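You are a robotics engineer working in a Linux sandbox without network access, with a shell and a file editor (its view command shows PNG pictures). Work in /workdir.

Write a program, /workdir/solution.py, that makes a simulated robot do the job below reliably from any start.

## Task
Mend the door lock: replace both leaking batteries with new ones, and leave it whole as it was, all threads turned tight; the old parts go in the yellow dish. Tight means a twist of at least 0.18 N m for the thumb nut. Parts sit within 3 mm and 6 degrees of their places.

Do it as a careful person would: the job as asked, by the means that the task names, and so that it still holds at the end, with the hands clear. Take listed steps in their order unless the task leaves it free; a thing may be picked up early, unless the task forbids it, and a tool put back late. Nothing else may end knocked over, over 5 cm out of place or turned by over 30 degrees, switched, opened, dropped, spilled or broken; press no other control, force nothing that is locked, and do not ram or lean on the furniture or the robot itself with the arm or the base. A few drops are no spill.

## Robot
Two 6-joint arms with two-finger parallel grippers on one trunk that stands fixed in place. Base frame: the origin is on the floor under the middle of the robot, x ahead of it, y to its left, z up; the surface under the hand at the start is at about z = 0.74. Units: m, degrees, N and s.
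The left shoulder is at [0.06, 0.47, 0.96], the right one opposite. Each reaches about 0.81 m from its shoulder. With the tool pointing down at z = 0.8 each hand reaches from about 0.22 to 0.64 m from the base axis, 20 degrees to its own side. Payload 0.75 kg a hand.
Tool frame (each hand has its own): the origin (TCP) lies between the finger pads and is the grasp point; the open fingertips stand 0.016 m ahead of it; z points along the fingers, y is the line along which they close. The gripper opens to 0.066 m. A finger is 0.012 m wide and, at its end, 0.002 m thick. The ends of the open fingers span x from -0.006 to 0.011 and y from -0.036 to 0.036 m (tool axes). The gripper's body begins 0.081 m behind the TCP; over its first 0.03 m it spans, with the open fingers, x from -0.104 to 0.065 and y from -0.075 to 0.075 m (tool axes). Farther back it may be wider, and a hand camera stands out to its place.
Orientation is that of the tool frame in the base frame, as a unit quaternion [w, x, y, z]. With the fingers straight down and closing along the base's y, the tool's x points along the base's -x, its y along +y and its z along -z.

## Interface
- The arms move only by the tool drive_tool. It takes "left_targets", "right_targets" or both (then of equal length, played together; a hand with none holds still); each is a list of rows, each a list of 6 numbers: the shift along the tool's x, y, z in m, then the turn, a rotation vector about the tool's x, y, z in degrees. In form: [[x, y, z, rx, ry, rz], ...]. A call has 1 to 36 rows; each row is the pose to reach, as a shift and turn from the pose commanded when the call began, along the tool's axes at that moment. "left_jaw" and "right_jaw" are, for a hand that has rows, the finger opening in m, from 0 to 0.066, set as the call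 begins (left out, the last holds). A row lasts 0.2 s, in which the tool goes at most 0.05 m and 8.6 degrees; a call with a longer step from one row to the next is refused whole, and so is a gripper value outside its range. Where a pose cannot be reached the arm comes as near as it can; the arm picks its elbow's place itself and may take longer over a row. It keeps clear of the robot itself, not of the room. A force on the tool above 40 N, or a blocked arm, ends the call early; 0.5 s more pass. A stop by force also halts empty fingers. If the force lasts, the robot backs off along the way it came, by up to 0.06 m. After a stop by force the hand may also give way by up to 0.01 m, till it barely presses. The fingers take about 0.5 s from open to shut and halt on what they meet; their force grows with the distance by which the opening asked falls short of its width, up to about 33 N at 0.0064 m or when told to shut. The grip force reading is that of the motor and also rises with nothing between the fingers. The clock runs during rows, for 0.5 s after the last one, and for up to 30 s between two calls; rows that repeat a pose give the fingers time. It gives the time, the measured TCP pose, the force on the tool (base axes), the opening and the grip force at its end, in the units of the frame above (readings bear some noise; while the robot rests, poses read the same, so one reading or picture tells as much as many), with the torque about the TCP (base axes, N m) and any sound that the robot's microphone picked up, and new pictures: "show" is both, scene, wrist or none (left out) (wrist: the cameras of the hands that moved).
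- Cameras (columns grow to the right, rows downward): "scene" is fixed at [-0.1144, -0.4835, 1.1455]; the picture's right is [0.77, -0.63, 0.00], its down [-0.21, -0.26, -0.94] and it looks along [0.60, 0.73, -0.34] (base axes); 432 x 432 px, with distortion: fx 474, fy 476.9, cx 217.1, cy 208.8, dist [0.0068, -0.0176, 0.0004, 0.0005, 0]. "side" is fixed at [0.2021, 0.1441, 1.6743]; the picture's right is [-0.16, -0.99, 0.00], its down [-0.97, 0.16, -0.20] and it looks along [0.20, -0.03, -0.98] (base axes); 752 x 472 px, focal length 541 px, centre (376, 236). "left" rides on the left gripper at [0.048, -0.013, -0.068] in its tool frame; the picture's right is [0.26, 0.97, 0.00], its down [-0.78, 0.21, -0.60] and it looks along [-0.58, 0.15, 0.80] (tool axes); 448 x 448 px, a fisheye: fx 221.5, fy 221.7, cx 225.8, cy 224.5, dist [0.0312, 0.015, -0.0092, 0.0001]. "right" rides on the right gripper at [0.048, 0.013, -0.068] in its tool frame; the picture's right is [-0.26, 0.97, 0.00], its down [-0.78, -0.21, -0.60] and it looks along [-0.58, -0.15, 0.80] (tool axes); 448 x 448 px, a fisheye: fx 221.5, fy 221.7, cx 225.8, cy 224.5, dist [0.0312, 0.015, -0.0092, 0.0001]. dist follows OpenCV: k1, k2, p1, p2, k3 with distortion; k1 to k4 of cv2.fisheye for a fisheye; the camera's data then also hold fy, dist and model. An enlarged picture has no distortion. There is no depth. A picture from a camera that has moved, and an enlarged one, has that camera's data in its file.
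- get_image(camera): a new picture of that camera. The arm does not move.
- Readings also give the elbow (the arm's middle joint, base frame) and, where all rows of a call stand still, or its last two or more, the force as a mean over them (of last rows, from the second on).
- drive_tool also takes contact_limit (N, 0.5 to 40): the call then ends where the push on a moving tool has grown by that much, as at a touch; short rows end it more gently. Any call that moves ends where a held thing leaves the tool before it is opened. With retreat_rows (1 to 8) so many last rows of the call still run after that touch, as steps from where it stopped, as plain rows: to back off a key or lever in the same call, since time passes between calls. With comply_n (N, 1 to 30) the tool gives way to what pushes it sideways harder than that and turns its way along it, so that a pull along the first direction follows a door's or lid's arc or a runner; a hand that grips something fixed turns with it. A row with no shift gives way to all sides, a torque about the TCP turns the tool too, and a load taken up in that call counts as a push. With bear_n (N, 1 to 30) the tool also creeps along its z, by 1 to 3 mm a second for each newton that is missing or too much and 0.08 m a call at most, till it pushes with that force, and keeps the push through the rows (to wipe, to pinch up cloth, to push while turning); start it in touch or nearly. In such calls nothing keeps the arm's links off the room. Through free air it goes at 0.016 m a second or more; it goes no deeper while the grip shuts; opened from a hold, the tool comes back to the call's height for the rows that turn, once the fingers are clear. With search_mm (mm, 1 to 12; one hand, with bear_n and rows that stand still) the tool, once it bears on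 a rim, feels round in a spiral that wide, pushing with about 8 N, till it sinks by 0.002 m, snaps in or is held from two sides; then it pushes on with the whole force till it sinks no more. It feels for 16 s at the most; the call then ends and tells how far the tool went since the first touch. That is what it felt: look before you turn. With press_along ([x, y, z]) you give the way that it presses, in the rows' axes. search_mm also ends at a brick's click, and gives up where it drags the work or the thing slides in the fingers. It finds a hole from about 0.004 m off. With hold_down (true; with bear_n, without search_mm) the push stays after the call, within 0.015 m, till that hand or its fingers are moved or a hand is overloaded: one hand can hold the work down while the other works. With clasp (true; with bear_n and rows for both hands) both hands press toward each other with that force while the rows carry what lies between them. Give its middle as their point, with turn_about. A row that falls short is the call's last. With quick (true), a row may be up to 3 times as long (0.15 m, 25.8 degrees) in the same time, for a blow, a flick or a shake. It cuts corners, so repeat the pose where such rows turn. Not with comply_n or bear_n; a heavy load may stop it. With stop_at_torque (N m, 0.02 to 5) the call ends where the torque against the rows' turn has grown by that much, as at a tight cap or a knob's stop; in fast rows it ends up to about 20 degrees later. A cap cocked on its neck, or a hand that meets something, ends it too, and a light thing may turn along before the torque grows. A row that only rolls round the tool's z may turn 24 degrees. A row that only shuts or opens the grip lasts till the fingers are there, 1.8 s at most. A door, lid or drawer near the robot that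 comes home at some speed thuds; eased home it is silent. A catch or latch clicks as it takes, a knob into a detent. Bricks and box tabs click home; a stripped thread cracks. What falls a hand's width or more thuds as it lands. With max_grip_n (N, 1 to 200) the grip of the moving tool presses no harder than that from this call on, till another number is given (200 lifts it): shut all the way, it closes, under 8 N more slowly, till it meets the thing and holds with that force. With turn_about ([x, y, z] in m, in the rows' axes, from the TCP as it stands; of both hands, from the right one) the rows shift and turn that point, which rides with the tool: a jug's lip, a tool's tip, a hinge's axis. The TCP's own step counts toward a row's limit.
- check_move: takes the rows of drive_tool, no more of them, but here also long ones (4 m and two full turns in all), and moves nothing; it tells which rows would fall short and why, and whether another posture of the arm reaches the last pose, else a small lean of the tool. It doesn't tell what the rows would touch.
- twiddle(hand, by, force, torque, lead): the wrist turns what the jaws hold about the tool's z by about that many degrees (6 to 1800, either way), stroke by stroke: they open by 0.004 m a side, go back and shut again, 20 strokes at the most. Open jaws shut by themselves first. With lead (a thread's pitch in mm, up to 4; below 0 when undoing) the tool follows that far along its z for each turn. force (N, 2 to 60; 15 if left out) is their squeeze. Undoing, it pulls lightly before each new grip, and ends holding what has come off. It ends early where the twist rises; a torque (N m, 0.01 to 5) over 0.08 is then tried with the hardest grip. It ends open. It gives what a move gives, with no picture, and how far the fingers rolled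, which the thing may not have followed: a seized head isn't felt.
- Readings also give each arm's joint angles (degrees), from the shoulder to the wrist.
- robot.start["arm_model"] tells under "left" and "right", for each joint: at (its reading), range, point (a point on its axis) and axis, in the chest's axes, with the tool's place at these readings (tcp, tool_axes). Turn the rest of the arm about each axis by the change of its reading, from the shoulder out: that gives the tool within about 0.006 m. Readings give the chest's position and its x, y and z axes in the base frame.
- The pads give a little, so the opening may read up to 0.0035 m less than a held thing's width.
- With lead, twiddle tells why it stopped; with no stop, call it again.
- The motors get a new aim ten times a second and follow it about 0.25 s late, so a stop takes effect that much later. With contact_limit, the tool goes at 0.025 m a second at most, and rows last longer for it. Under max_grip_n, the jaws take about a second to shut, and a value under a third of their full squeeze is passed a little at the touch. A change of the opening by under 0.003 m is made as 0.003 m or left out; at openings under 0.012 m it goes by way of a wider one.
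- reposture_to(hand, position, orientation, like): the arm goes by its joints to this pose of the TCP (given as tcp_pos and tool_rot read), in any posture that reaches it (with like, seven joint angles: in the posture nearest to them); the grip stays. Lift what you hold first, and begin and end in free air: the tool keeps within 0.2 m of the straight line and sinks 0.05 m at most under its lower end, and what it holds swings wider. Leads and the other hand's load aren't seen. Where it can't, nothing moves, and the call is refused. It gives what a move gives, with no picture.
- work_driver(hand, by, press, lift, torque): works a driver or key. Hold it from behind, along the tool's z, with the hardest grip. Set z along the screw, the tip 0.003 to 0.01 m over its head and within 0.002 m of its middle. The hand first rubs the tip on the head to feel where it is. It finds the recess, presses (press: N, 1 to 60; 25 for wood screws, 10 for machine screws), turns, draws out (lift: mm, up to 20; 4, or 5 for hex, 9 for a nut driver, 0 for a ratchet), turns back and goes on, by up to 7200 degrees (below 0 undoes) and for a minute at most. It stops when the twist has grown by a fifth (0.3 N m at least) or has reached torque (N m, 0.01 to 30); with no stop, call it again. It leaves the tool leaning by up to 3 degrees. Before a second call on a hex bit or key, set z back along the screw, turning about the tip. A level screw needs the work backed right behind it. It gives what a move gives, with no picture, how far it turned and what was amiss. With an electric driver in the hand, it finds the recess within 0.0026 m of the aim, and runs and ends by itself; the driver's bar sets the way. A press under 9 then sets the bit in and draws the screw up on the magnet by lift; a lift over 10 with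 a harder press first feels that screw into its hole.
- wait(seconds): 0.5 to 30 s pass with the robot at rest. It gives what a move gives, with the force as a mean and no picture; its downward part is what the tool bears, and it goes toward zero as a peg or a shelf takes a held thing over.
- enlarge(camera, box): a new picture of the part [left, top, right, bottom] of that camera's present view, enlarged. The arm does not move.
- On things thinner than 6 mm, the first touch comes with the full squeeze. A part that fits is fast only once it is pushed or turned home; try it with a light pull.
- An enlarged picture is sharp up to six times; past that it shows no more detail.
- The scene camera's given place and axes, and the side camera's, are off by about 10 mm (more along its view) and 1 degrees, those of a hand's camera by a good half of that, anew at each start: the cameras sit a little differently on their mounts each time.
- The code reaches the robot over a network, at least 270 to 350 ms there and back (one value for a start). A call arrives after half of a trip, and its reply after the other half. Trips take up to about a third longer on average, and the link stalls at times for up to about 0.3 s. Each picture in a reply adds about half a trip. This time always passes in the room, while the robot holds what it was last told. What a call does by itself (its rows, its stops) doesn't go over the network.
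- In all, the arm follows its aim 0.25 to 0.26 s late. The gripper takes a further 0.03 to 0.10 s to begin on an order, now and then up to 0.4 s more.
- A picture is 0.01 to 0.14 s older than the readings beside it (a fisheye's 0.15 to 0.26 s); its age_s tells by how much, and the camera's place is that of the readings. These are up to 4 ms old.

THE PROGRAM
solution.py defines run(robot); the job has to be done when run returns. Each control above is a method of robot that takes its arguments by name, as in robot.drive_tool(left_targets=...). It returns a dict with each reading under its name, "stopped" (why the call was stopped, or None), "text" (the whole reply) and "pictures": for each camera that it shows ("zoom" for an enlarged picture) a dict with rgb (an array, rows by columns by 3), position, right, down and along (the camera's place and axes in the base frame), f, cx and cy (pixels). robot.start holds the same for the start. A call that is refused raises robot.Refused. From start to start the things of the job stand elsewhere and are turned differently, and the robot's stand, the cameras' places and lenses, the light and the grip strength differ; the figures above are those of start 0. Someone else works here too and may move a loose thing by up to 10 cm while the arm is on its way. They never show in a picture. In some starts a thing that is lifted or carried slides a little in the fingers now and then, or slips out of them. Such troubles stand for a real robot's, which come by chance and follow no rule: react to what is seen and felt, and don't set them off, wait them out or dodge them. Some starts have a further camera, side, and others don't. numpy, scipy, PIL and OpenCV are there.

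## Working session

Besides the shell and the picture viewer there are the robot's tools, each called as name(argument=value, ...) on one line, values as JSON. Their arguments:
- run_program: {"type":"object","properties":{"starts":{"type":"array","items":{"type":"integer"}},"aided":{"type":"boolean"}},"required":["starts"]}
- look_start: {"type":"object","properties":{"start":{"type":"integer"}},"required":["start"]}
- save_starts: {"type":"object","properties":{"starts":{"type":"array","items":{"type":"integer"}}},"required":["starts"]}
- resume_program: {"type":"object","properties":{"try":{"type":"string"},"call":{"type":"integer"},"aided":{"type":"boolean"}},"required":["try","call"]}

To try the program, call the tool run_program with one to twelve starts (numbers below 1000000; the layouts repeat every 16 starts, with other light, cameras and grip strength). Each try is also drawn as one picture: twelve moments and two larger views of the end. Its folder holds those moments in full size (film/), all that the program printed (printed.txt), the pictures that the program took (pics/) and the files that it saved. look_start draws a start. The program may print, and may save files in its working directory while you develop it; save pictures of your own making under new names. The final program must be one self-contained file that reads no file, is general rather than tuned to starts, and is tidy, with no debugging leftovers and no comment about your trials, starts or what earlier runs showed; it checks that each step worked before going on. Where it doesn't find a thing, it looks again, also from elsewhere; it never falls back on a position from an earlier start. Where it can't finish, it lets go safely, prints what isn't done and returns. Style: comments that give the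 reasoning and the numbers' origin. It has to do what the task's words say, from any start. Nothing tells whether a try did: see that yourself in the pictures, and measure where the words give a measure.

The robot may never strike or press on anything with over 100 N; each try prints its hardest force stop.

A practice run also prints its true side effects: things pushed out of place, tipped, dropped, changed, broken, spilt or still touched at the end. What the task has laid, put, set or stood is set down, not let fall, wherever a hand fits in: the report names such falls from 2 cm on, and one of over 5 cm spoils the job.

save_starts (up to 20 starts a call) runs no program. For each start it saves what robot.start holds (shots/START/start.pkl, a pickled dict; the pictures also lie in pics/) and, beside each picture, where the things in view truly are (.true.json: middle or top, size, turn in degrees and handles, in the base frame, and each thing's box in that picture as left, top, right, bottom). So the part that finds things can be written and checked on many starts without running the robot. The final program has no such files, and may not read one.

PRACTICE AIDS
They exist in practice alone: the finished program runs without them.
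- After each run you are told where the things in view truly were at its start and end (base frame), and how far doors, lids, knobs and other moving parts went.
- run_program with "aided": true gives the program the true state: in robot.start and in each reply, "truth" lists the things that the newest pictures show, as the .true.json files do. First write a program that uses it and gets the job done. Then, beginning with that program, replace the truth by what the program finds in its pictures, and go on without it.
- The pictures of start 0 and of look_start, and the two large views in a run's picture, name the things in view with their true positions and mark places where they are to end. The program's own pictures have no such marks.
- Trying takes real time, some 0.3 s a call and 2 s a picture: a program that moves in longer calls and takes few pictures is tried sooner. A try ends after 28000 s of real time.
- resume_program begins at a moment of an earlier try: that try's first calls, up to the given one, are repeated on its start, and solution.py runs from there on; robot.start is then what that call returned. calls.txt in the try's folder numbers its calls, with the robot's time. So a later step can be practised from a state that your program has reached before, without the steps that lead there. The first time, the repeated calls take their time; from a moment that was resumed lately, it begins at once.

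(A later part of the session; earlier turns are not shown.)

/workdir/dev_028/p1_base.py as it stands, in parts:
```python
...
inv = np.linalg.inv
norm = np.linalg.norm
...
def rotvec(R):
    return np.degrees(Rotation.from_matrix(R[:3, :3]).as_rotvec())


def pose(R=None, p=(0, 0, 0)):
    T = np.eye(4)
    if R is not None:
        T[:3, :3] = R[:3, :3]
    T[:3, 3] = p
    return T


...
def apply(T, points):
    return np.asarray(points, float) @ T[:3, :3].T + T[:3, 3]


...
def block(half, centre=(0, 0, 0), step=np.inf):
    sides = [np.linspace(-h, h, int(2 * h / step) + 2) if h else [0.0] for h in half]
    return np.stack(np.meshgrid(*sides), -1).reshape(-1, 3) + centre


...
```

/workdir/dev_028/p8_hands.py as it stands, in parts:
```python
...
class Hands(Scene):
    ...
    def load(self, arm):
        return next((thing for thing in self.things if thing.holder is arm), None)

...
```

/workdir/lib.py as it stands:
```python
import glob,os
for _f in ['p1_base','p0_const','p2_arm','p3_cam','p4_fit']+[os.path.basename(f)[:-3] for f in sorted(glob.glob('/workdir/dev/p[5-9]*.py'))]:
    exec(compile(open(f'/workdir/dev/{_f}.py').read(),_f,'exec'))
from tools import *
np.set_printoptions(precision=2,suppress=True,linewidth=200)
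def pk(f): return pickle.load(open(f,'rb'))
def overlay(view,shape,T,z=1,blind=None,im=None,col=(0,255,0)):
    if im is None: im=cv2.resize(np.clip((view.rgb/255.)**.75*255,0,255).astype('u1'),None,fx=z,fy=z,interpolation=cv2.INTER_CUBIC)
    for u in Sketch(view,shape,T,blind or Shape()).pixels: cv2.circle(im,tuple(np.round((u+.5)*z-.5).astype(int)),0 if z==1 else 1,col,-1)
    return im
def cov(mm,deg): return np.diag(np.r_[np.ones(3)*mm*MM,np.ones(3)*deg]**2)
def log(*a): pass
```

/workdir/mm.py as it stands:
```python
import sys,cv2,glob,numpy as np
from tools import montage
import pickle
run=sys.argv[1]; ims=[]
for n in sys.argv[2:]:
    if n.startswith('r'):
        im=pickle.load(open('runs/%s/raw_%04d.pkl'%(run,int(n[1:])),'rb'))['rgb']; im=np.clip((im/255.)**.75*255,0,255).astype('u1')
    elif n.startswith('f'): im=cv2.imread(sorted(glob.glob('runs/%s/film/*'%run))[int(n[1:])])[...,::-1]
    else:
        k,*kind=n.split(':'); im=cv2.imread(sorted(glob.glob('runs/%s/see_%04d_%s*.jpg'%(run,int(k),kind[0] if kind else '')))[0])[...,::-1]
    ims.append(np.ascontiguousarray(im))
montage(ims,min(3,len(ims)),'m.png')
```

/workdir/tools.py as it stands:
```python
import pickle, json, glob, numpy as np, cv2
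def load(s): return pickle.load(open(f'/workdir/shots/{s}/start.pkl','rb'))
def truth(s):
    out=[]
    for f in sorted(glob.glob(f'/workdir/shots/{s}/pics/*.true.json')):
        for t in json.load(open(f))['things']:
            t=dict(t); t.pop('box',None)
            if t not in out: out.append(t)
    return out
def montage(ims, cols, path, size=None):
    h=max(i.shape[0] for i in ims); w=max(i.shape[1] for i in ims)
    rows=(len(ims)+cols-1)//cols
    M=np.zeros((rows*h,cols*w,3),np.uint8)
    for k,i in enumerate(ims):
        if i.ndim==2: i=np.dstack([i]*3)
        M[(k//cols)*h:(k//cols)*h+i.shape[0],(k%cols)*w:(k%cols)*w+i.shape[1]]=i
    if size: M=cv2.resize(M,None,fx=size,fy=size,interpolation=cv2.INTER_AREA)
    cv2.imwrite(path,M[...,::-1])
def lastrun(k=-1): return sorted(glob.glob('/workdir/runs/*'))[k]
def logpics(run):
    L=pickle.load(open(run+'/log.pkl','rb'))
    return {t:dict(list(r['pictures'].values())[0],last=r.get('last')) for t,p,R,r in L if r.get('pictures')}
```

View /workdir/m.png

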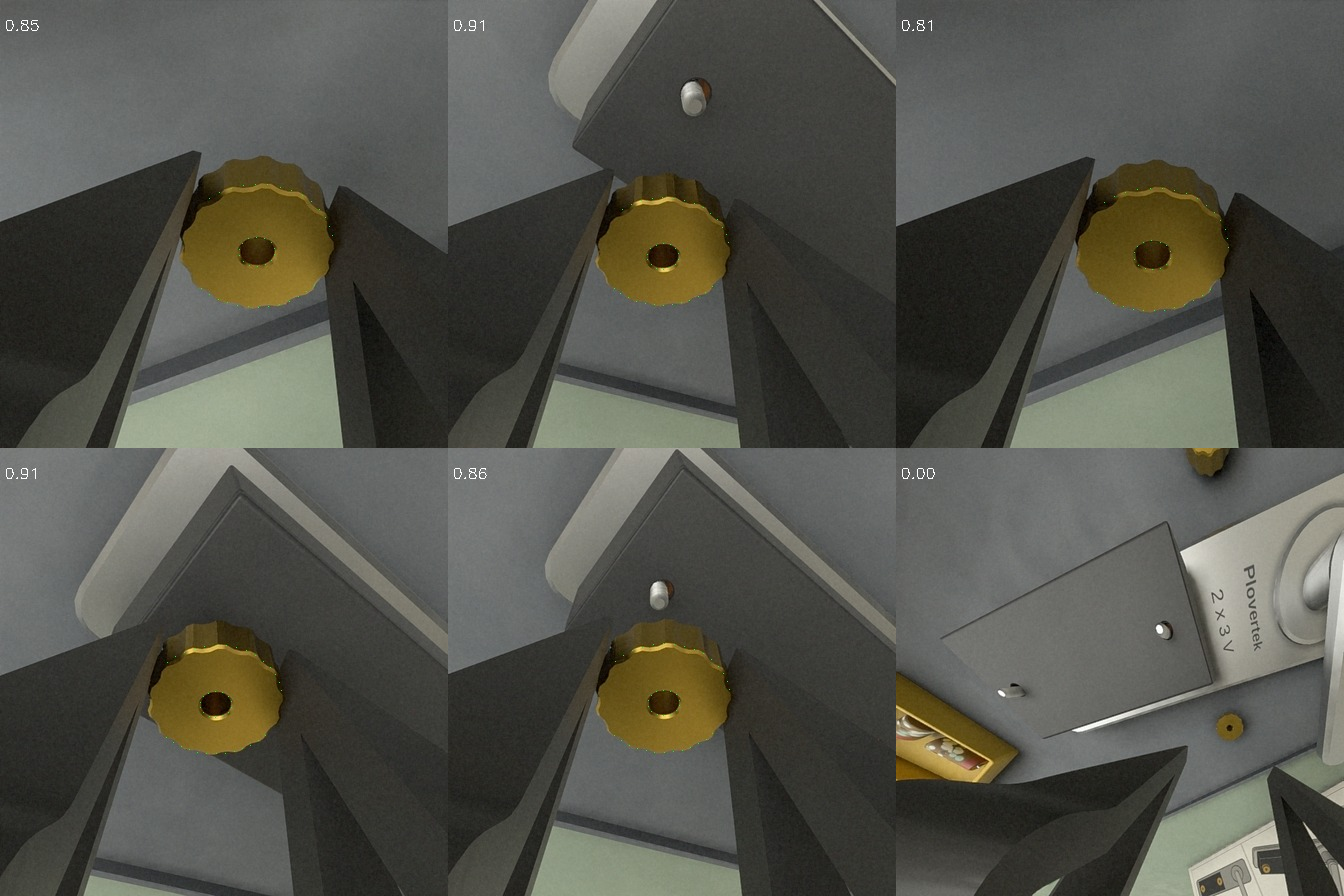

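```bash
cd /workdir; cat b5.py | head -40; cat > c6.py <<'E'
from lib import *
import pickle,sys
run=sys.argv[1]; a,b=int(sys.argv[2]),int(sys.argv[3])
f=open('runs/%s/fits.pkl'%run,'rb')
while True:
    try: d=pickle.load(f)
    except EOFError: break
    if a<=d['n']<=b and d['held'] and d['kind']!='fingers':
        g=d['mount']@d['guess']; h=d['mount']@d['found']
        print(d['n'],d['kind'],'guess',(g[:3,3]*1e3).round(1),(g[:3,2]*57.3).round(1)[:2],'found',(h[:3,3]*1e3).round(1),(h[:3,2]*57.3).round(1)[:2],'%.2f'%d['share'])
E
python3 c6.py 028_start19 440 600; python3 c6.py 028_start14 440 600;  python3 mm.py 028_start14 444 454 463 486 497:thumb 499
```

```text
from lib import *
import sys
def log(*a): pass
KINDS={k.name:k for k in (LOCK,NUT,COVER,STRAP,FRESH,LEAKING,DISH,TRAY,REST,TUB,LEAFLET)}
def stream(run):
    f=open(run+'/fits.pkl','rb')
    while True:
        try: yield pickle.load(f)
        except EOFError: return
def redo(run,r):
    view=View(pk('%s/raw_%04d.pkl'%(run,r['n'])))
    own=Shape().add(KINDS[r['kind']].shape); others=Shape().add(fingers(r['width']),inv(r['mount']),False)
    for n,p in r['parts']: own.add(KINDS[n].shape,p,n=='thumb nut')
    for n,w in r['others']:
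        if n in KINDS: others.add(KINDS[n].shape,inv(r['camera'])@w,False)
    return view,own,others,search(view,own,others,r['guess'],r['S'])
if __name__=='__main__':
    kind=sys.argv[1]
    for run in sorted(glob.glob('runs/'+sys.argv[2])):
        out=[]
        for r in stream(run):
            if r['kind']==kind and len(out)<int(sys.argv[3]):
                v,o,b,f=redo(run,r)
                out.append('#%d %.2f>%.2f(%.1f)'%(r['n'],r['share'],f.share,1000*norm(gap(r['found'],f.place)[:3])))
        print(run,' '.join(out))
451 thumb nut guess [-1.2 -0.  10.6] [-0.  0.] found [-1.8 -0.  12. ] [ 0.9 -0.1] 0.85
453 thumb nut guess [-1.8 -0.  12. ] [ 0.9 -0.1] found [-2.1  0.  12.2] [ 1.5 -0.2] 0.91
455 thumb nut guess [-2.1  0.  12.2] [ 1.5 -0.2] found [-2.4  0.1 12.6] [ 2.  -0.3] 0.90
457 thumb nut guess [-2.4  0.1 12.6] [ 2.  -0.3] found [-2.6  0.2 12.9] [ 2.3 -0.4] 0.91
474 thumb nut guess [-0.9  0.  11.5] [-0.3  0. ] found [-1.5 -0.  12.5] [ 0.5 -0.1] 0.81
476 thumb nut guess [-1.5 -0.  12.5] [ 0.5 -0.1] found [-1.8  0.1 12.8] [ 1.3 -0.1] 0.90
483 thumb nut guess [-1.8  0.1 12.8] [ 1.3 -0.1] found [-2.2  0.2 13.2] [ 2.  -0.2] 0.91
485 thumb nut guess [-2.2  0.2 13.2] [ 2.  -0.2] found [-2.5  0.3 13.6] [ 2.3 -0.2] 0.86
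487 thumb nut guess [-2.5  0.3 13.6] [ 2.3 -0.2] found [-2.8  0.4 14. ] [ 2.7 -0.1] 0.91
503 thumb nut guess [-0.6  0.  11.6] [-0.2 -0. ] found [-1.3  0.1 12.1] [ 0.7 -0. ] 0.84
505 thumb nut guess [-1.3  0.1 12.1] [ 0.7 -0. ] found [-1.5  0.1 12.3] [ 1.3 -0.2] 0.89
514 thumb nut guess [-1.5  0.1 12.3] [ 1.3 -0.2] found [-1.9  0.2 12.7] [ 1.8 -0.3] 0.90
454 thumb nut guess [ 2.4  0.  13.1] [-0.4  0. ] found [ 2.3 -0.  13.2] [-0.2 -0. ] 0.82
456 thumb nut guess [ 2.3 -0.  13.2] [-0.2 -0. ] found [ 2.3  0.  13.2] [0.1 0. ] 0.80
475 thumb nut guess [ 2.8  0.  13.5] [-0.4 -0. ] found [ 2.8 -0.1 14.1] [-0.5 -0. ] 0.80
477 thumb nut guess [ 2.8 -0.1 14.1] [-0.5 -0. ] found [ 2.7 -0.1 14.2] [-0.2 -0.1] 0.81
508 thumb nut guess [-1.5 -0.  10.4] [ 0.3 -0. ] found [-1.3 -0.  11.2] [ 0.4 -0. ] 0.81
510 thumb nut guess [-1.3 -0.  11.2] [ 0.4 -0. ] found [-1.4 -0.1 11.3] [ 0.6 -0.1] 0.91
517 thumb nut guess [-1.4 -0.1 11.3] [ 0.6 -0.1] found [-1.4 -0.  11.4] [ 0.8 -0.3] 0.90
```

View /workdir/m.png

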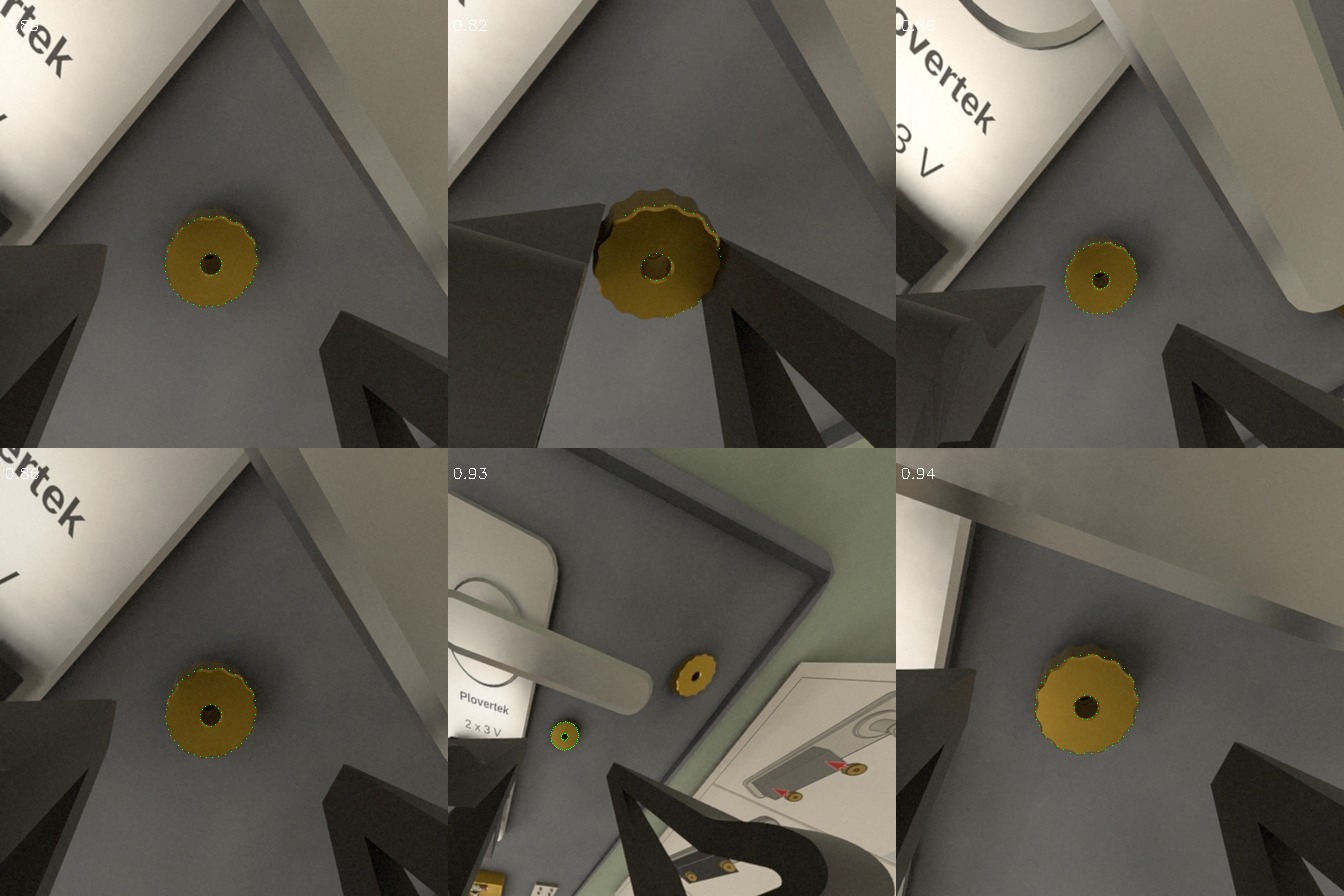

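```bash
cd /workdir; cat > c7.py <<'E'
from lib import *
import pickle
f=open('runs/028_start14/fits.pkl','rb')
while True:
    try: d=pickle.load(f)
    except EOFError: break
    if d['n'] in (444,486,499) and d['kind']=='thumb nut':
        tool=d['camera']@inv(d['mount']); lock=dict(d['others'])['lock']
        nut=d['camera']@d['found']
        T=pose(tool[:3,:3],nut[:3,3]+[0,0,0.011+0.002])
        print(d['n'],'mount',d['mount'][:3,3]*1e3)
        print((apply(inv(T)@lock,block((0.011,0.056,0),(-0.15,0.048,0.048)))*1e3).round())
        print('post',(apply(inv(T)@lock,[[-0.15,0,0.048],[-0.066,0.029,0.034],[-0.066,-0.029,0.034],[0.066,0.029,0.034]])*1e3).round())
        print('nut in lock',apply(inv(lock),nut[:3,3])*1e3)
E
python3 c7.py; ls runs/028_start14 | grep -v "^raw\|^see" ; ls runs/028_start14/film runs/028_start14/pics | head -60
```

```text
444 mount [ 38.33 -21.63 -70.61]
[[ 99. -38. -43.]
 [ 80. -49. -43.]
 [ 43.  59. -44.]
 [ 24.  48. -44.]]
post [[  85.  -37.  -43.]
 [  -2.  -53.  -29.]
 [  27. -104.  -28.]
 [-116. -120.  -28.]]
nut in lock [-94.27  73.84  -8.6 ]
486 mount [ 38.34 -21.63 -70.62]
[[ 98. -33. -43.]
 [ 79. -45. -43.]
 [ 39.  62. -44.]
 [ 21.  51. -44.]]
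post [[  84.  -32.  -43.]
 [  -3.  -51.  -29.]
 [  27. -100.  -29.]
 [-116. -119.  -30.]]
nut in lock [-94.84  70.84  -8.53]
499 mount [ 38.32 -21.61 -70.63]
[[ 68. -78. -43.]
 [ 46. -78. -43.]
 [ 65.  34. -44.]
 [ 43.  34. -44.]]
post [[  57.  -70.  -43.]
 [ -28.  -43.  -30.]
 [ -26. -101.  -29.]
 [-160.  -47.  -30.]]
nut in lock [-95.19  70.93  -9.01]
calls.txt
ck_0.pkl
ck_1.pkl
ck_10.pkl
ck_11.pkl
ck_12.pkl
ck_2.pkl
ck_3.pkl
ck_4.pkl
ck_5.pkl
ck_6.pkl
ck_7.pkl
ck_8.pkl
ck_9.pkl
film
film.png
fits.pkl
log.txt
pics
printed.txt
solution.py
runs/028_start14/film:
00_0s.png
01_53s.png
02_104s.png
03_154s.png
04_217s.png
05_343s.png
06_510s.png
07_824s.png
08_963s.png
09_1126s.png
10_1386s.png
11_1579s.png

runs/028_start14/pics:
000_left.json
000_left.png
000_right.json
000_right.png
000_scene.json
000_scene.png
000_side.json
000_side.png
002_zoom.json
002_zoom.png
004_zoom.json
004_zoom.png
007_zoom.json
007_zoom.png
009_zoom.json
009_zoom.png
013_left.json
013_left.png
016_left.json
016_left.png
019_left.json
019_left.png
024_right.json
024_right.png
027_right.json
027_right.png
032_zoom.json
032_zoom.png
042_zoom.json
042_zoom.png
053_zoom.json
053_zoom.png
060_zoom.json
060_zoom.png
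070_zoom.json
070_zoom.png
078_zoom.json
078_zoom.png
088_zoom.json
088_zoom.png
096_zoom.json
096_zoom.png
103_zoom.json
103_zoom.png
105_zoom.json
```

```bash
cd /workdir; python3 - <<'E'
import cv2,glob,numpy as np
fs=sorted(glob.glob('runs/028_start14/film/*'))
ims=[cv2.imread(f) for f in fs]
print([i.shape for i in ims])
cv2.imwrite('m.png',np.hstack([cv2.resize(ims[k],None,fx=1.5,fy=1.5) for k in (8,9)]))
E
```

```text
[(400, 640, 3), (400, 640, 3), (400, 640, 3), (400, 640, 3), (400, 640, 3), (400, 640, 3), (400, 640, 3), (400, 640, 3), (400, 640, 3), (400, 640, 3), (400, 640, 3), (400, 640, 3)]
```

View /workdir/m.png

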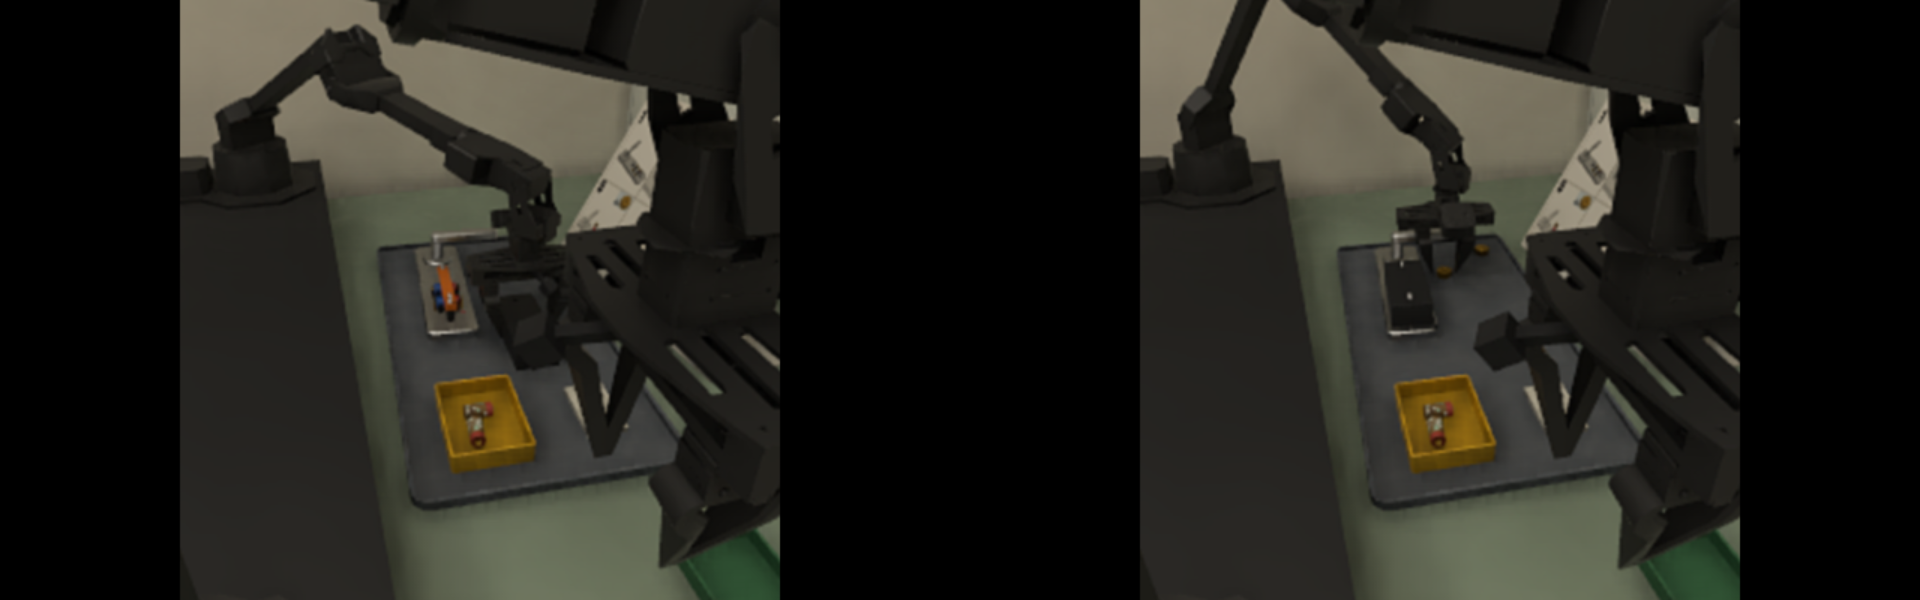

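```bash
cd /workdir; for r in runs/028_* runs/027_*; do echo $r $(awk '/STEP 4/,/STEP 6/' $r/log.txt | grep "cheapest" | grep array | sed 's/np.float64//g; s/array//' | awk '{print $2, $3,$4,$5,$NF, "|"}'); done; awk '/STEP 4/,/STEP 6/' runs/028_start18/log.txt | cut -c1-190; awk '/STEP 4/,/STEP 6/' runs/028_start19/log.txt | grep -A7 "cheapest.*array" | cut -c1-190
```

```text
runs/028_start10 0.26 [([ 0.34, -0.06, 0] | 1.81 [([ 0.35, -0.1 15] |
runs/028_start13 0.13 [([ 0.28, -0.06, 0] | 0.88 [([ 0.28, -0.09, 5] |
runs/028_start14 2.22 [([ 0.3 , 20] | 4.32 [([ 0.3 , 25] |
runs/028_start16 0.28 [([ 0.27, -0.08, 0] | 1.28 [([ 0.28, -0.11, 10] |
runs/028_start18 15.96 [([ 0.34, -0.15, 25] | 2.17 [([0.29, 0.03, 0.75]), 0] | 0.11 [([ 0.35, -0.19, 0] |
runs/028_start19 0.80 [([ 0.24, -0.11, 0] | 1.69 [([ 0.27, -0.11, 10] |
runs/028_start23 1.26 [([ 0.3 , 10] | 2.42 [([ 0.31, -0.14, 20] |
runs/028_start9 0.12 [([0.29, 0.02, 0.75]), 0] | 0.29 [([0.29, 0.05, 0.75]), 0] |
runs/027_start10 0.32 [([ 0.34, -0.05, 0] | 1.55 [([ 0.34, -0.09, 10] |
runs/027_start11 0.12 [([ 0.3 , 0] | 0.74 [([ 0.28, -0.03, 0] |
runs/027_start13 0.12 [([ 0.29, -0.07, 0] | 0.32 [([ 0.3 , 0] |
runs/027_start14
runs/027_start15 0.11 [([0.31, 0.02, 0.75]), 0] | 0.28 [([0.3 , 0.05, 0] |
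runs/027_start20 0.12 [([0.36, 0.04, 0.75]), 0] | 0.30 [([0.36, 0.01, 0.75]), 0] |
runs/027_start24 0.14 [([ 0.39, -0.02, 0] | 1.61 [([ 0.42, -0.05, 10] |
runs/027_start9 0.13 [([0.29, 0.03, 0.75]), 0] | 0.29 [([0.29, 0. , 0] |
STEP 4 throw_out leaking cell
   cheapest 9.53 ['left', 0, 0, 0]
   see #196 l lock       share 0.89 n 406 chi 1 moved [-0.5 -0.   0. ] [-0.3  0.1  0. ]
   see #196 l leaking cell share 0.76 n 74 chi 1 moved [0.8 0.2 0.3] [-0.  -0.  -0.1]
   at grip #202 t 455 p [372.41 103.09 784.02] err [-0.74  2.03 -0.76] rot [0.28 0.11 0.02] w 27.8 F [-3.6  4.9 -2.3] q6 47
   settled #204 t 458 p [373.29 100.99 784.  ] err [ 0.14 -0.07 -0.78] rot [-0.37 -0.13  0.17] w 27.8 F [-4.2  5.5 -1.7] q6 47
      shut #205 t 460 p [373.21 100.67 784.15]  w 15.6 F [-5.7  5.4  0.1] q6 47
     lever #206 t 462 p [372.16 100.72 786.86] err [-1.05  0.05  2.71] rot [-0.29 -7.78  0.2 ] w 15.6 F [ 13.  -14.6 -10. ] q6 55
      truth []
   #207 drive_tool: None ['heard: pop']
     lever #207 t 465 p [369.22 102.04 795.15] err [-3.99  1.38 10.99] rot [ -0.93 -19.91   0.07] w 15.6 F [  8.5 -12.9  -5.4] q6 73
      truth []
     lever #208 t 466 p [368.04 100.76 799.33] err [-5.17  0.09 15.18] rot [ -0.95 -20.2    0.06] w 15.6 F [ 0.3  1.4 -7.9] q6 73
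      truth []
     lifts #209 t 469 p [368.37 100.73 816.19] err [ 0.33 -0.03 16.86] rot [-0.21 -0.18  0.21] w 15.6 F [ 1.5 -3.6 -0.8] q6 72
   see #211 l lock       share 0.87 n 471 chi 0 moved [ 0. -0. -0.] [-0.1  0.1  0.1]
    lifted #211 t 471 p [368.54 101.27 824.29]  w 15.6 F [ 0.6  0.9 -1. ] q6 72
      truth []
      lock moved 0.87 [ 0.05 -0.03 -0.01] [-0.09  0.11  0.12]
   see #213 l leaking cell share 0.71 n 32 chi 5 moved [-1.1 -0.1  1.6] [0.  1.7 0.6]
   cheapest 15.96 [array([ 0.34, -0.15,  0.75]), np.float64(361.25998254948456), 25]
   see #215 l leaking cell share 0.78 n 32 chi 2 moved [-0.1 -0.1  0.4] [0.  1.8 0.6]
   see #216 l yellow dish share 0.85 n 167 chi 2 moved [-0.6 -1.6  1.4] [ 0.3  0.4 -0. ]
      down #220 t 517 p [ 340.55 -147.99  772.97] err [ 0.03 -2.48  3.27] rot [-0.57 -0.08 -0.  ] w 15.6 F [  6.1 -17.2   2.4] q6 70
   see #223 l leaking cell share 0.79 n 84 chi 11 moved [-0.4  6.2  2. ] [ 0.2  0.2 -2.1]
CHECKPOINT 5 call 223
STEP 5 throw_out leaking cell
   cheapest 9.67 ['left', 0, 0, 0]
   see #225 l lock       share 0.87 n 474 chi 3 moved [-0.4 -1.3 -1.3] [-0.2  0.3 -0.3]
   see #225 l leaking cell share 0.79 n 71 chi 0 moved [ 0.5 -0.1  0.1] [-0.  0.  0.]
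   at grip #231 t 538 p [370.72  63.   784.46] err [-0.1   0.11 -0.15] rot [0.13 0.13 0.11] w 27.6 F [ 3.8 -6.1 -0.7] q6 50
   settled #231 t 538 p [370.72  63.   784.46] err [-0.1   0.11 -0.15] rot [0.13 0.13 0.11] w 27.6 F [ 3.8 -6.1 -0.7] q6 50
      shut #232 t 540 p [370.64  62.59 784.45]  w 15.6 F [ 3.9 -4.3  0.3] q6 50
     lever #233 t 542 p [369.45  62.35 787.24] err [-1.19 -0.24  2.79] rot [-0.48 -7.77  0.15] w 15.6 F [ 14.  -18.  -10.3] q6 57
      truth []
   #234 drive_tool: None ['heard: pop']
     lever #234 t 545 p [367.24  62.96 795.75] err [-3.4   0.37 11.3 ] rot [ -1.15 -20.07  -0.04] w 15.6 F [  9.6 -13.8  -5.9] q6 73
      truth []
     lever #235 t 546 p [366.55  62.96 799.29] err [-4.09  0.37 14.84] rot [ -1.07 -20.09  -0.12] w 15.6 F [ 0.9 -0.8 -9.1] q6 72
      truth []
     lifts #236 t 549 p [366.19  63.9  813.94] err [-0.35  0.94 14.65] rot [-0.02 -0.02  0.17] w 15.6 F [-3.   4.6 -1.7] q6 72
   see #238 l lock       share 0.87 n 502 chi 0 moved [0.6 0.1 0.3] [-0.   0.   0.1]
    lifted #238 t 551 p [365.46  64.74 821.18]  w 15.6 F [-2.3  5.2 -1.5] q6 71
      truth []
      lock moved 0.87 [0.62 0.1  0.28] [-0.04  0.05  0.07]
   see #240 l leaking cell share 0.81 n 32 chi 3 moved [-0.7 -0.1  1.7] [0.  0.7 0.4]
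   cheapest inf []
   cheapest 2.17 [array([0.29, 0.03, 0.75]), 270, 0]
   see #242 l leaking cell share 0.71 n 32 chi 1 moved [-0.  -0.1  0.2] [0.  1.8 0.2]
      down #246 t 572 p [292.55  20.75 765.25] err [ 0.89 -1.3   2.81] rot [-0.2  -0.17 -0.03] w 15.6 F [-5.2  7.2  2.7] q6 -29
   see #249 l leaking cell share 0.71 n 95 chi 10 moved [-0.2  1.4  3.9] [ 0.1  0.5 -0.6]
   cheapest 0.07 ['right', 180, 0, 0]
   see #252 r tray       share 0.78 n 87 chi 8 moved [-1.3 -1.5  2.9] [-0.7  0.6 -0.1]
   see #252 r cell rest  share 0.00 n 0 chi 0 moved [0. 0. 0.] [ 0.  0. -0.]
   see #252 r cell rest  share 0.00 n 0 chi 0 moved [0. 0. 0.] [ 0.  0. -0.]
   see #252 r yellow dish share 0.00 n 0 chi 0 moved [ 0.  0. -0.] [-0. -0.  0.]
   see #252 r yellow dish share 0.00 n 0 chi 0 moved [ 0.  0. -0.] [-0. -0.  0.]
   see #252 r leaking cell share 0.65 n 107 chi 4 moved [-2.7  0.8 -0.8] [ 0.1 -0.  -0.1]
   cheapest 0.06 ['right', 180, 0, 0]
   see #254 r leaking cell share 0.62 n 107 chi 1 moved [-0.  -0.1  1. ] [-0.  -0.3 -0.1]
   at grip #256 t 598 p [293.91  30.45 766.58] err [-0.21  1.21 -0.03] rot [-0.01  0.11  0.14] w 27.0 F [-1.   1.6 -0.4] q6 -26
      shut #257 t 600 p [294.32  30.7  766.79]  w 15.6 F [1.4 4.  0.2] q6 -26
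     lifts #258 t 602 p [295.15  30.4  776.96] err [ 0.83 -0.29 10.17] rot [-0.3  -0.03  0.02] w 15.6 F [ 7.8 17.2 -2.3] q6 -26
   see #260 r leaking cell share 0.70 n 82 chi 0 moved [-0.5  0.1 -0.2] [ 0.  -0.1 -0.1]
   cheapest 0.11 [array([ 0.35, -0.19,  0.75]), np.float64(271.23695112375657), 0]
   see #262 r leaking cell share 0.79 n 82 chi 1 moved [ 0.1 -0.1  0.2] [-0.  -0.4  0.2]
   see #263 r yellow dish share 0.42 n 140 chi 38 moved [-5.6  7.7 -0.8] [ 1.2  0.4 -3. ]
   see #263 r yellow dish share 0.97 n 139 chi 23 moved [19.2  5.7  1.2] [ 0.2 -0.1 -4.7]
      down #267 t 619 p [ 346.75 -171.7   769.33] err [0.23 0.19 0.87] rot [0.13 0.05 0.02] w 15.6 F [1.2 0.5 0.1] q6 -47
   see #270 r leaking cell share 0.73 n 107 chi 3 moved [0.2 2.  1.3] [ 0.1 -0.6 -0.3]
CHECKPOINT 6 call 270
STEP 6 install fresh cell
   cheapest 0.80 [array([ 0.24, -0.11,  0.75]), np.float64(248.10940226224113), 0]
   see #210 l leaking cell share 0.82 n 42 chi 4 moved [-0.4 -0.2  0.7] [0.  2.5 0.7]
   see #211 l yellow dish share 0.79 n 147 chi 8 moved [ 6.7 -3.5 -2.7] [-0.2 -0.7  0.3]
      down #215 t 480 p [ 241.77 -105.67  769.12] err [-0.7   0.8   1.89] rot [0.36 0.46 0.26] w 15.6 F [ 1.1 -4.4  7.3] q6 -44
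   see #218 l leaking cell share 0.76 n 95 chi 10 moved [-3.6 -3.6  2.8] [-0.2  0.3  1. ]
CHECKPOINT 5 call 218
STEP 5 throw_out leaking cell
   cheapest 9.56 ['left', 0, 0, 0]
--
   cheapest 1.69 [array([ 0.27, -0.11,  0.75]), np.float64(353.5602793139652), 10]
   see #241 l leaking cell share 0.76 n 41 chi 1 moved [-0.  -0.1  0.2] [0.  0.4 0.4]
   see #242 l yellow dish share 0.95 n 158 chi 14 moved [ 7.1 -2.5 -1. ] [-0.3 -0.9  0.3]
      down #245 t 567 p [ 275.55 -112.43  767.97] err [ 0.06 -0.72 -0.02] rot [-0.27 -0.01  0.15] w 15.6 F [-3.1  7.9 -0.5] q6 64
   see #248 l leaking cell share 0.74 n 93 chi 6 moved [0.4 3.8 2.1] [ 0.1  0.4 -0.5]
CHECKPOINT 6 call 248
STEP 6 install fresh cell
```

```bash
cd /workdir; ls runs | wc -l; grep -l "CHECKPOINT" runs/*/log.txt | wc -l; grep -H "left the tool\|thud" runs/*/log.txt | cut -c1-170; echo; grep -h "SETBACK" runs/02*/log.txt | sort | uniq -c | sort -rn
```

```text
67
41
runs/022_start8/log.txt:   #1715 drive_tool: stopped in row 4 (left hand): the held thing left the tool; the commanded pose is now the measured one []
runs/022_start8/log.txt:   #1899 drive_tool: stopped in row 4 (left hand): the held thing left the tool; the commanded pose is now the measured one []
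runs/022_start8/log.txt:   #2117 drive_tool: stopped in row 3 (left hand): the held thing left the tool; the commanded pose is now the measured one []
runs/023_start1/log.txt:   #567 drive_tool: stopped in row 27 (left hand): the held thing left the tool; the commanded pose is now the measured one []
runs/023_start1/log.txt:   #633 drive_tool: stopped in row 6 (left hand): the held thing left the tool; the commanded pose is now the measured one []
runs/023_start1/log.txt:   #658 drive_tool: stopped in row 6 (left hand): the held thing left the tool; the commanded pose is now the measured one []
runs/023_start1/log.txt:   #713 drive_tool: stopped in row 7 (left hand): the held thing left the tool; the commanded pose is now the measured one ['heard: thud']
runs/027_start15/log.txt:   #148 drive_tool: stopped in row 7 (left hand): the held thing left the tool; the commanded pose is now the measured one []
runs/028_start23/log.txt:   #529 drive_tool: stopped in row 5 (left hand): the held thing left the tool; the commanded pose is now the measured one []

     16 SETBACK the lock is not where it was
      8 SETBACK the leaking cell is not to be seen in the fingers
      7 SETBACK the thumb nut is not to be seen in the fingers
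      7 SETBACK the fresh cell is caught on something
      4 SETBACK the thumb nut slipped out of the fingers
      4 SETBACK the thumb nut has slid in the fingers
      4 SETBACK the fresh cell slipped out of the fingers
      3 SETBACK the thumb nut is not where it was
      3 SETBACK the thumb nut has not come off
      3 SETBACK the fingers did not get round the fresh cell
      2 SETBACK the left arm was stopped in row 8 (left hand): the force on the tool passed its limit at 40 N (the readings are from after the stop); the commanded pose is now the measured one
      2 SETBACK the leaking cell is not where it was
      2 SETBACK the fresh cell is not where it was
      1 SETBACK there is no sign of the fresh cell
      1 SETBACK there is no sign of the cover
      1 SETBACK the thumb nut did not go in
      1 SETBACK the strap is not where it was
      1 SETBACK the strap did not go in
      1 SETBACK the fingers have come off the thumb nut
      1 SETBACK the fingers did not get round the thumb nut
      1 SETBACK the fingers did not close on the leaking cell
```

```bash
cd /workdir; grep -B8 -A14 "left the tool" runs/027_start15/log.txt | cut -c1-170; grep -B5 -A7 "left the tool" runs/023_start1/log.txt | grep -v TRUTH| cut -c1-170; python3 - <<'E'
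from lib import *
import pickle,glob
for run in sorted(glob.glob('runs/02[378]_*')):
    try: f=open(run+'/fits.pkl','rb')
    except: continue
    last=None
    while True:
        try: d=pickle.load(f)
        except EOFError: break
        if d['held'] and d['kind']!='fingers':
            g=d['mount']@d['guess']; h=d['mount']@d['found']
            dp=(h[:3,3]-g[:3,3])*1e3; dr=rotvec(h@inv(g))
            if d['share']>.55 and (norm(dp)>2.5 or norm(dr)>5): print(run[5:],d['n'],d['kind'],dp.round(1),dr.round(1),'%.2f'%d['share'])
E
```

```text
   see #140 l lock       share 0.90 n 101 chi 4 moved [-0.5  0.3  0.1] [ 0.3  0.1 -0.4]
   see #140 l thumb nut  share 0.91 n 56 chi 1 moved [-0.1 -0.2  0.2] [0. 0. 0.]
   at grip #143 t 351 p [362.57 235.15 817.49] err [ 0.19 -0.73 -0.77] rot [ 0.02 -0.04  0.04] w 36.3 F [ 1.1  0.  -1.1] q6 -11
   see #146 l lock       share 0.77 n 130 chi 1 moved [ 0.5 -0.1 -0.1] [ 0.   0.  -0.1]
   see #146 l thumb nut  share 0.98 n 56 chi 0 moved [0.1 0.  0.1] [-0.1  0.   0. ]
      nut height 5.55
      back #146 t 355 p [362.8  234.98 817.67] err [ 0.41 -0.59 -0.6 ] rot [ 0.05 -0.23 -0.  ] w 36.3 F [ 2.6 -2.1 -2.2] q6 -159
      shut #147 t 358 p [362.69 235.48 817.8 ]  w 24.9 F [ 6.8 -4.3  0.5] q6 -159
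   #148 drive_tool: stopped in row 7 (left hand): the held thing left the tool; the commanded pose is now the measured one []
    turned #148 t 360 p [368.5  250.34 817.46]  w 0.0 F [ 1.5 -0.9  0.2] q6 -52
      truth [('door l', [0.395, 0.245, 0.778], -81.0, 0)]
SETBACK the fingers have come off the thumb nut
      TRUTH [('door loc', [0.395, 0.245, 0.778], -81.0, 0), ('battery ', [0.371, 0.186, 0.779], -81.0, 0), ('fresh ba', [0.284, 0.223, 0.755], 0.0, 8), ('fresh ba', [0.51
   cheapest 0.03 ['left', 30, 0, 0]
   see #152 l lock       share 0.84 n 102 chi 50 moved [ 3.7 -0.7  0.7] [0.3 0.1 0.1]
   see #152 l thumb nut  share 0.87 n 56 chi 5 moved [ 0.7 -0.3  0.4] [-0.  -0.1  0.1]
   at grip #155 t 375 p [362.25 234.39 818.65] err [ 0.25  0.9  -0.01] rot [ 0.22  0.01 -0.41] w 36.1 F [-5.2  4.3 -2.5] q6 -11
   see #158 l lock       share 0.76 n 130 chi 6 moved [ 1.1 -0.3 -0.3] [-0.   0.1  0. ]
   see #158 l thumb nut  share 0.98 n 56 chi 1 moved [0.2 0.  0.1] [-0.1  0.   0. ]
      nut height 5.82
      back #161 t 385 p [361.47 233.02 819.44] err [-0.47  0.47  0.8 ] rot [-0.29  0.39  0.11] w 36.1 F [-2.1  0.9 -1.3] q6 -160
      shut #162 t 387 p [361.97 232.64 819.46]  w 24.2 F [-4.3  2.4 -0.5] q6 -160
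    turned #163 t 391 p [361.89 232.82 819.85]  w 24.2 F [ 0.3 -0.5  0.6] q6 159
   see #565 l lock       share 0.83 n 104 chi 0 moved [ 0.1 -0.1  0.1] [0.1 0.  0. ]
   see #565 l thumb nut  share 0.88 n 56 chi 0 moved [ 0.  -0.1  0.1] [-0.  0.  0.]
      nut height 1.07
      back #565 t 1184 p [368.66 121.29 816.1 ] err [-0.22 -0.14  1.58] rot [   0.5     0.1  -174.11] w 35.7 F [-3.5  3.7 -1.7] q6 161
      shut #566 t 1186 p [368.53 121.   816.28]  w 24.4 F [ 4.1 -6.5  1. ] q6 161
   #567 drive_tool: stopped in row 27 (left hand): the held thing left the tool; the commanded pose is now the measured one []
    turned #567 t 1198 p [354.22 117.52 816.69]  w 0.0 F [-4.   4.9 -1.8] q6 54
      truth [('door l', [0.412, 0.137, 0.778], -74.0, 0)]
      settled twist 0.05
      settled twist 0.07
      settled twist 0.10
      settled twist -0.01
      settled twist 0.00
--
   #630 drive_tool: stopped in row 8 (left hand): the force on the tool passed its limit at 40 N (the readings are from after the stop); the commanded pose is now the mea
SETBACK the left arm was stopped in row 8 (left hand): the force on the tool passed its limit at 40 N (the readings are from after the stop); the commanded pose is now th
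   see #632 l thumb nut  share 0.15 n 35 chi 7 moved [ 2.5  0.4 -1.3] [-0.4  2.9  0. ]
   see #632 l thumb nut  share 0.95 n 35 chi 4 moved [-8.  -1.7  3.1] [-0.2 -3.7 -0. ]
   cheapest 0.29 [array([0.44, 0.16, 0.75]), np.float64(-75.9855365329486), 0]
   #633 drive_tool: stopped in row 6 (left hand): the held thing left the tool; the commanded pose is now the measured one []
SETBACK the thumb nut slipped out of the fingers
   spot thumb nut 0.72 [490.  54. 753.] 0
   see #638 l thumb nut  share 0.79 n 56 chi 29 moved [-7.7  8.  21.1] [ -2.2 -11.9   1.2]
   cheapest 0.09 ['left', 270, 0, 0]
   see #640 l tray       share 0.86 n 65 chi 2 moved [ 3.2  0.2 -1. ] [ 0.2 -0.6 -0. ]
   see #640 l cell rest  share 0.99 n 49 chi 9 moved [-1.  -3.   2.5] [-0.2 -0.2 -0.3]
   see #640 l yellow dish share 0.00 n 0 chi 0 moved [-0. -0. -0.] [ 0. -0.  0.]
--
   see #654 l thumb nut  share 0.97 n 37 chi 7 moved [ 0.1 -2.6  1. ] [ 2.1  0.1 -0. ]
   #655 drive_tool: stopped in row 8 (left hand): the force on the tool passed its limit at 40 N (the readings are from after the stop); the commanded pose is now the mea
SETBACK the left arm was stopped in row 8 (left hand): the force on the tool passed its limit at 40 N (the readings are from after the stop); the commanded pose is now th
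   see #657 l thumb nut  share 0.94 n 37 chi 2 moved [-0.1 -1.1 -0.4] [-1.3 -0.3 -0. ]
   cheapest 0.49 [array([0.48, 0.11, 0.75]), np.float64(-1.5079405331606575), 0]
   #658 drive_tool: stopped in row 6 (left hand): the held thing left the tool; the commanded pose is now the measured one []
SETBACK the thumb nut slipped out of the fingers
   spot thumb nut 0.74 [476.  62. 753.] 0
   see #663 l thumb nut  share 0.91 n 56 chi 38 moved [-7.1  6.3 24.1] [  2.5 -15.2   1.9]
   cheapest 0.08 ['left', 270, 0, 0]
   see #665 l tray       share 0.88 n 68 chi 3 moved [ 1.6  2.  -1.2] [ 0.4 -0.4  0.1]
   see #665 l cell rest  share 0.98 n 52 chi 3 moved [ 0.  -1.6  1.1] [-0.1 -0.1 -0.1]
   see #665 l yellow dish share 0.00 n 0 chi 0 moved [ 0. -0.  0.] [ 0. -0.  0.]
--
   see #710 l thumb nut  share 0.90 n 41 chi 4 moved [ 0.1  0.4 -1.8] [ 0.  -0.8  0. ]
   see #711 l lock       share 0.07 n 97 chi 10 moved [-0.6 -4.7 -0.2] [-0.6  0.3  0.2]
   see #711 l lock       share 0.14 n 97 chi 4 moved [ 0. -8.  0.] [-0.1  0.  -2. ]
   see #711 l lock       share 0.14 n 96 chi 0 moved [-2.2 -7.9  0. ] [-0.  0. -2.]
SETBACK the lock is not where it was
   #713 drive_tool: stopped in row 7 (left hand): the held thing left the tool; the commanded pose is now the measured one ['heard: thud']
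SETBACK the thumb nut slipped out of the fingers
TROUBLE eight tries with the thumb nut have failed
   thing thumb nut [360.   142.01 954.08] -84 tilt 12.9
   thing tray [387.69  69.06 744.02] 83 tilt 0.3
   thing leaflet [600.    50.09 740.  ] -91 tilt 0.0
   thing yellow dish [ 301.2  -117.89  759.33] 83 tilt 0.1
   thing tub [ 474.12 -292.52  750.01] 180 tilt 0.0
023_start1 249 fresh cell [ 0.7 -0.1  3.9] [ 0.   0.7 -0.2] 0.73
023_start1 629 thumb nut [-0.3 -0.1  2.5] [-0.   4.9 -0. ] 0.97
023_start1 632 thumb nut [-8.3  0.6 -2.5] [-0.7  3.7  0.1] 0.95
023_start1 654 thumb nut [-2.5  0.1 -1.2] [0.1 2.1 0. ] 0.97
023_start3 195 leaking cell [-0.1 -0.  -1.6] [-0.   5.1 -0.6] 0.76
023_start4 198 leaking cell [ 1.4 -0.1 -2.1] [-0.   2.5 -0.4] 0.71
023_start4 225 leaking cell [ 0.8 -0.1 -2.4] [-0.   6.1 -0.6] 0.83
023_start5 191 leaking cell [ 0.9 -0.1 -2.5] [-0.   1.8 -0.4] 0.77
023_start7 222 leaking cell [ 0.6 -0.1 -2.4] [-0.   4.3 -0.4] 0.85
023_start8 193 leaking cell [ 0.6 -0.1 -1.7] [-0.   5.3 -0.6] 0.69
023_start8 216 leaking cell [ 1.4 -0.1 -2.2] [-0.   1.6 -0.6] 0.80
027_start11 320 fresh cell [0.9 0.4 2.6] [0.2 0.  0. ] 0.81
027_start15 254 leaking cell [ 1.4 -0.  -2.4] [-0.   3.  -0.4] 0.71
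027_start20 229 leaking cell [ 1.3 -0.1 -2.2] [ 0.   2.8 -0.3] 0.79
027_start24 201 leaking cell [ 0.9 -0.1 -2.8] [-0.   1.8 -0.8] 0.81
027_start9 201 leaking cell [ 1.  -0.1 -2.3] [-0.   7.3 -0.5] 0.82
027_start9 224 leaking cell [ 1.6 -0.1 -2. ] [-0.   1.  -0.6] 0.86
028_start10 197 leaking cell [ 1.  -0.1 -2.2] [-0.   5.1 -0.4] 0.71
028_start14 296 fresh cell [-0.7 -0.2  3.3] [ 0.  -0.4 -0.3] 0.82
028_start19 208 leaking cell [ 0.7 -0.1 -1.2] [ 0.   7.7 -0.4] 0.65
028_start23 240 leaking cell [ 0.7 -0.2 -2.4] [-0.   3.3 -0.6] 0.91
028_start9 228 leaking cell [ 1.1 -0.1 -2.1] [-0.   9.1 -0.6] 0.86
```

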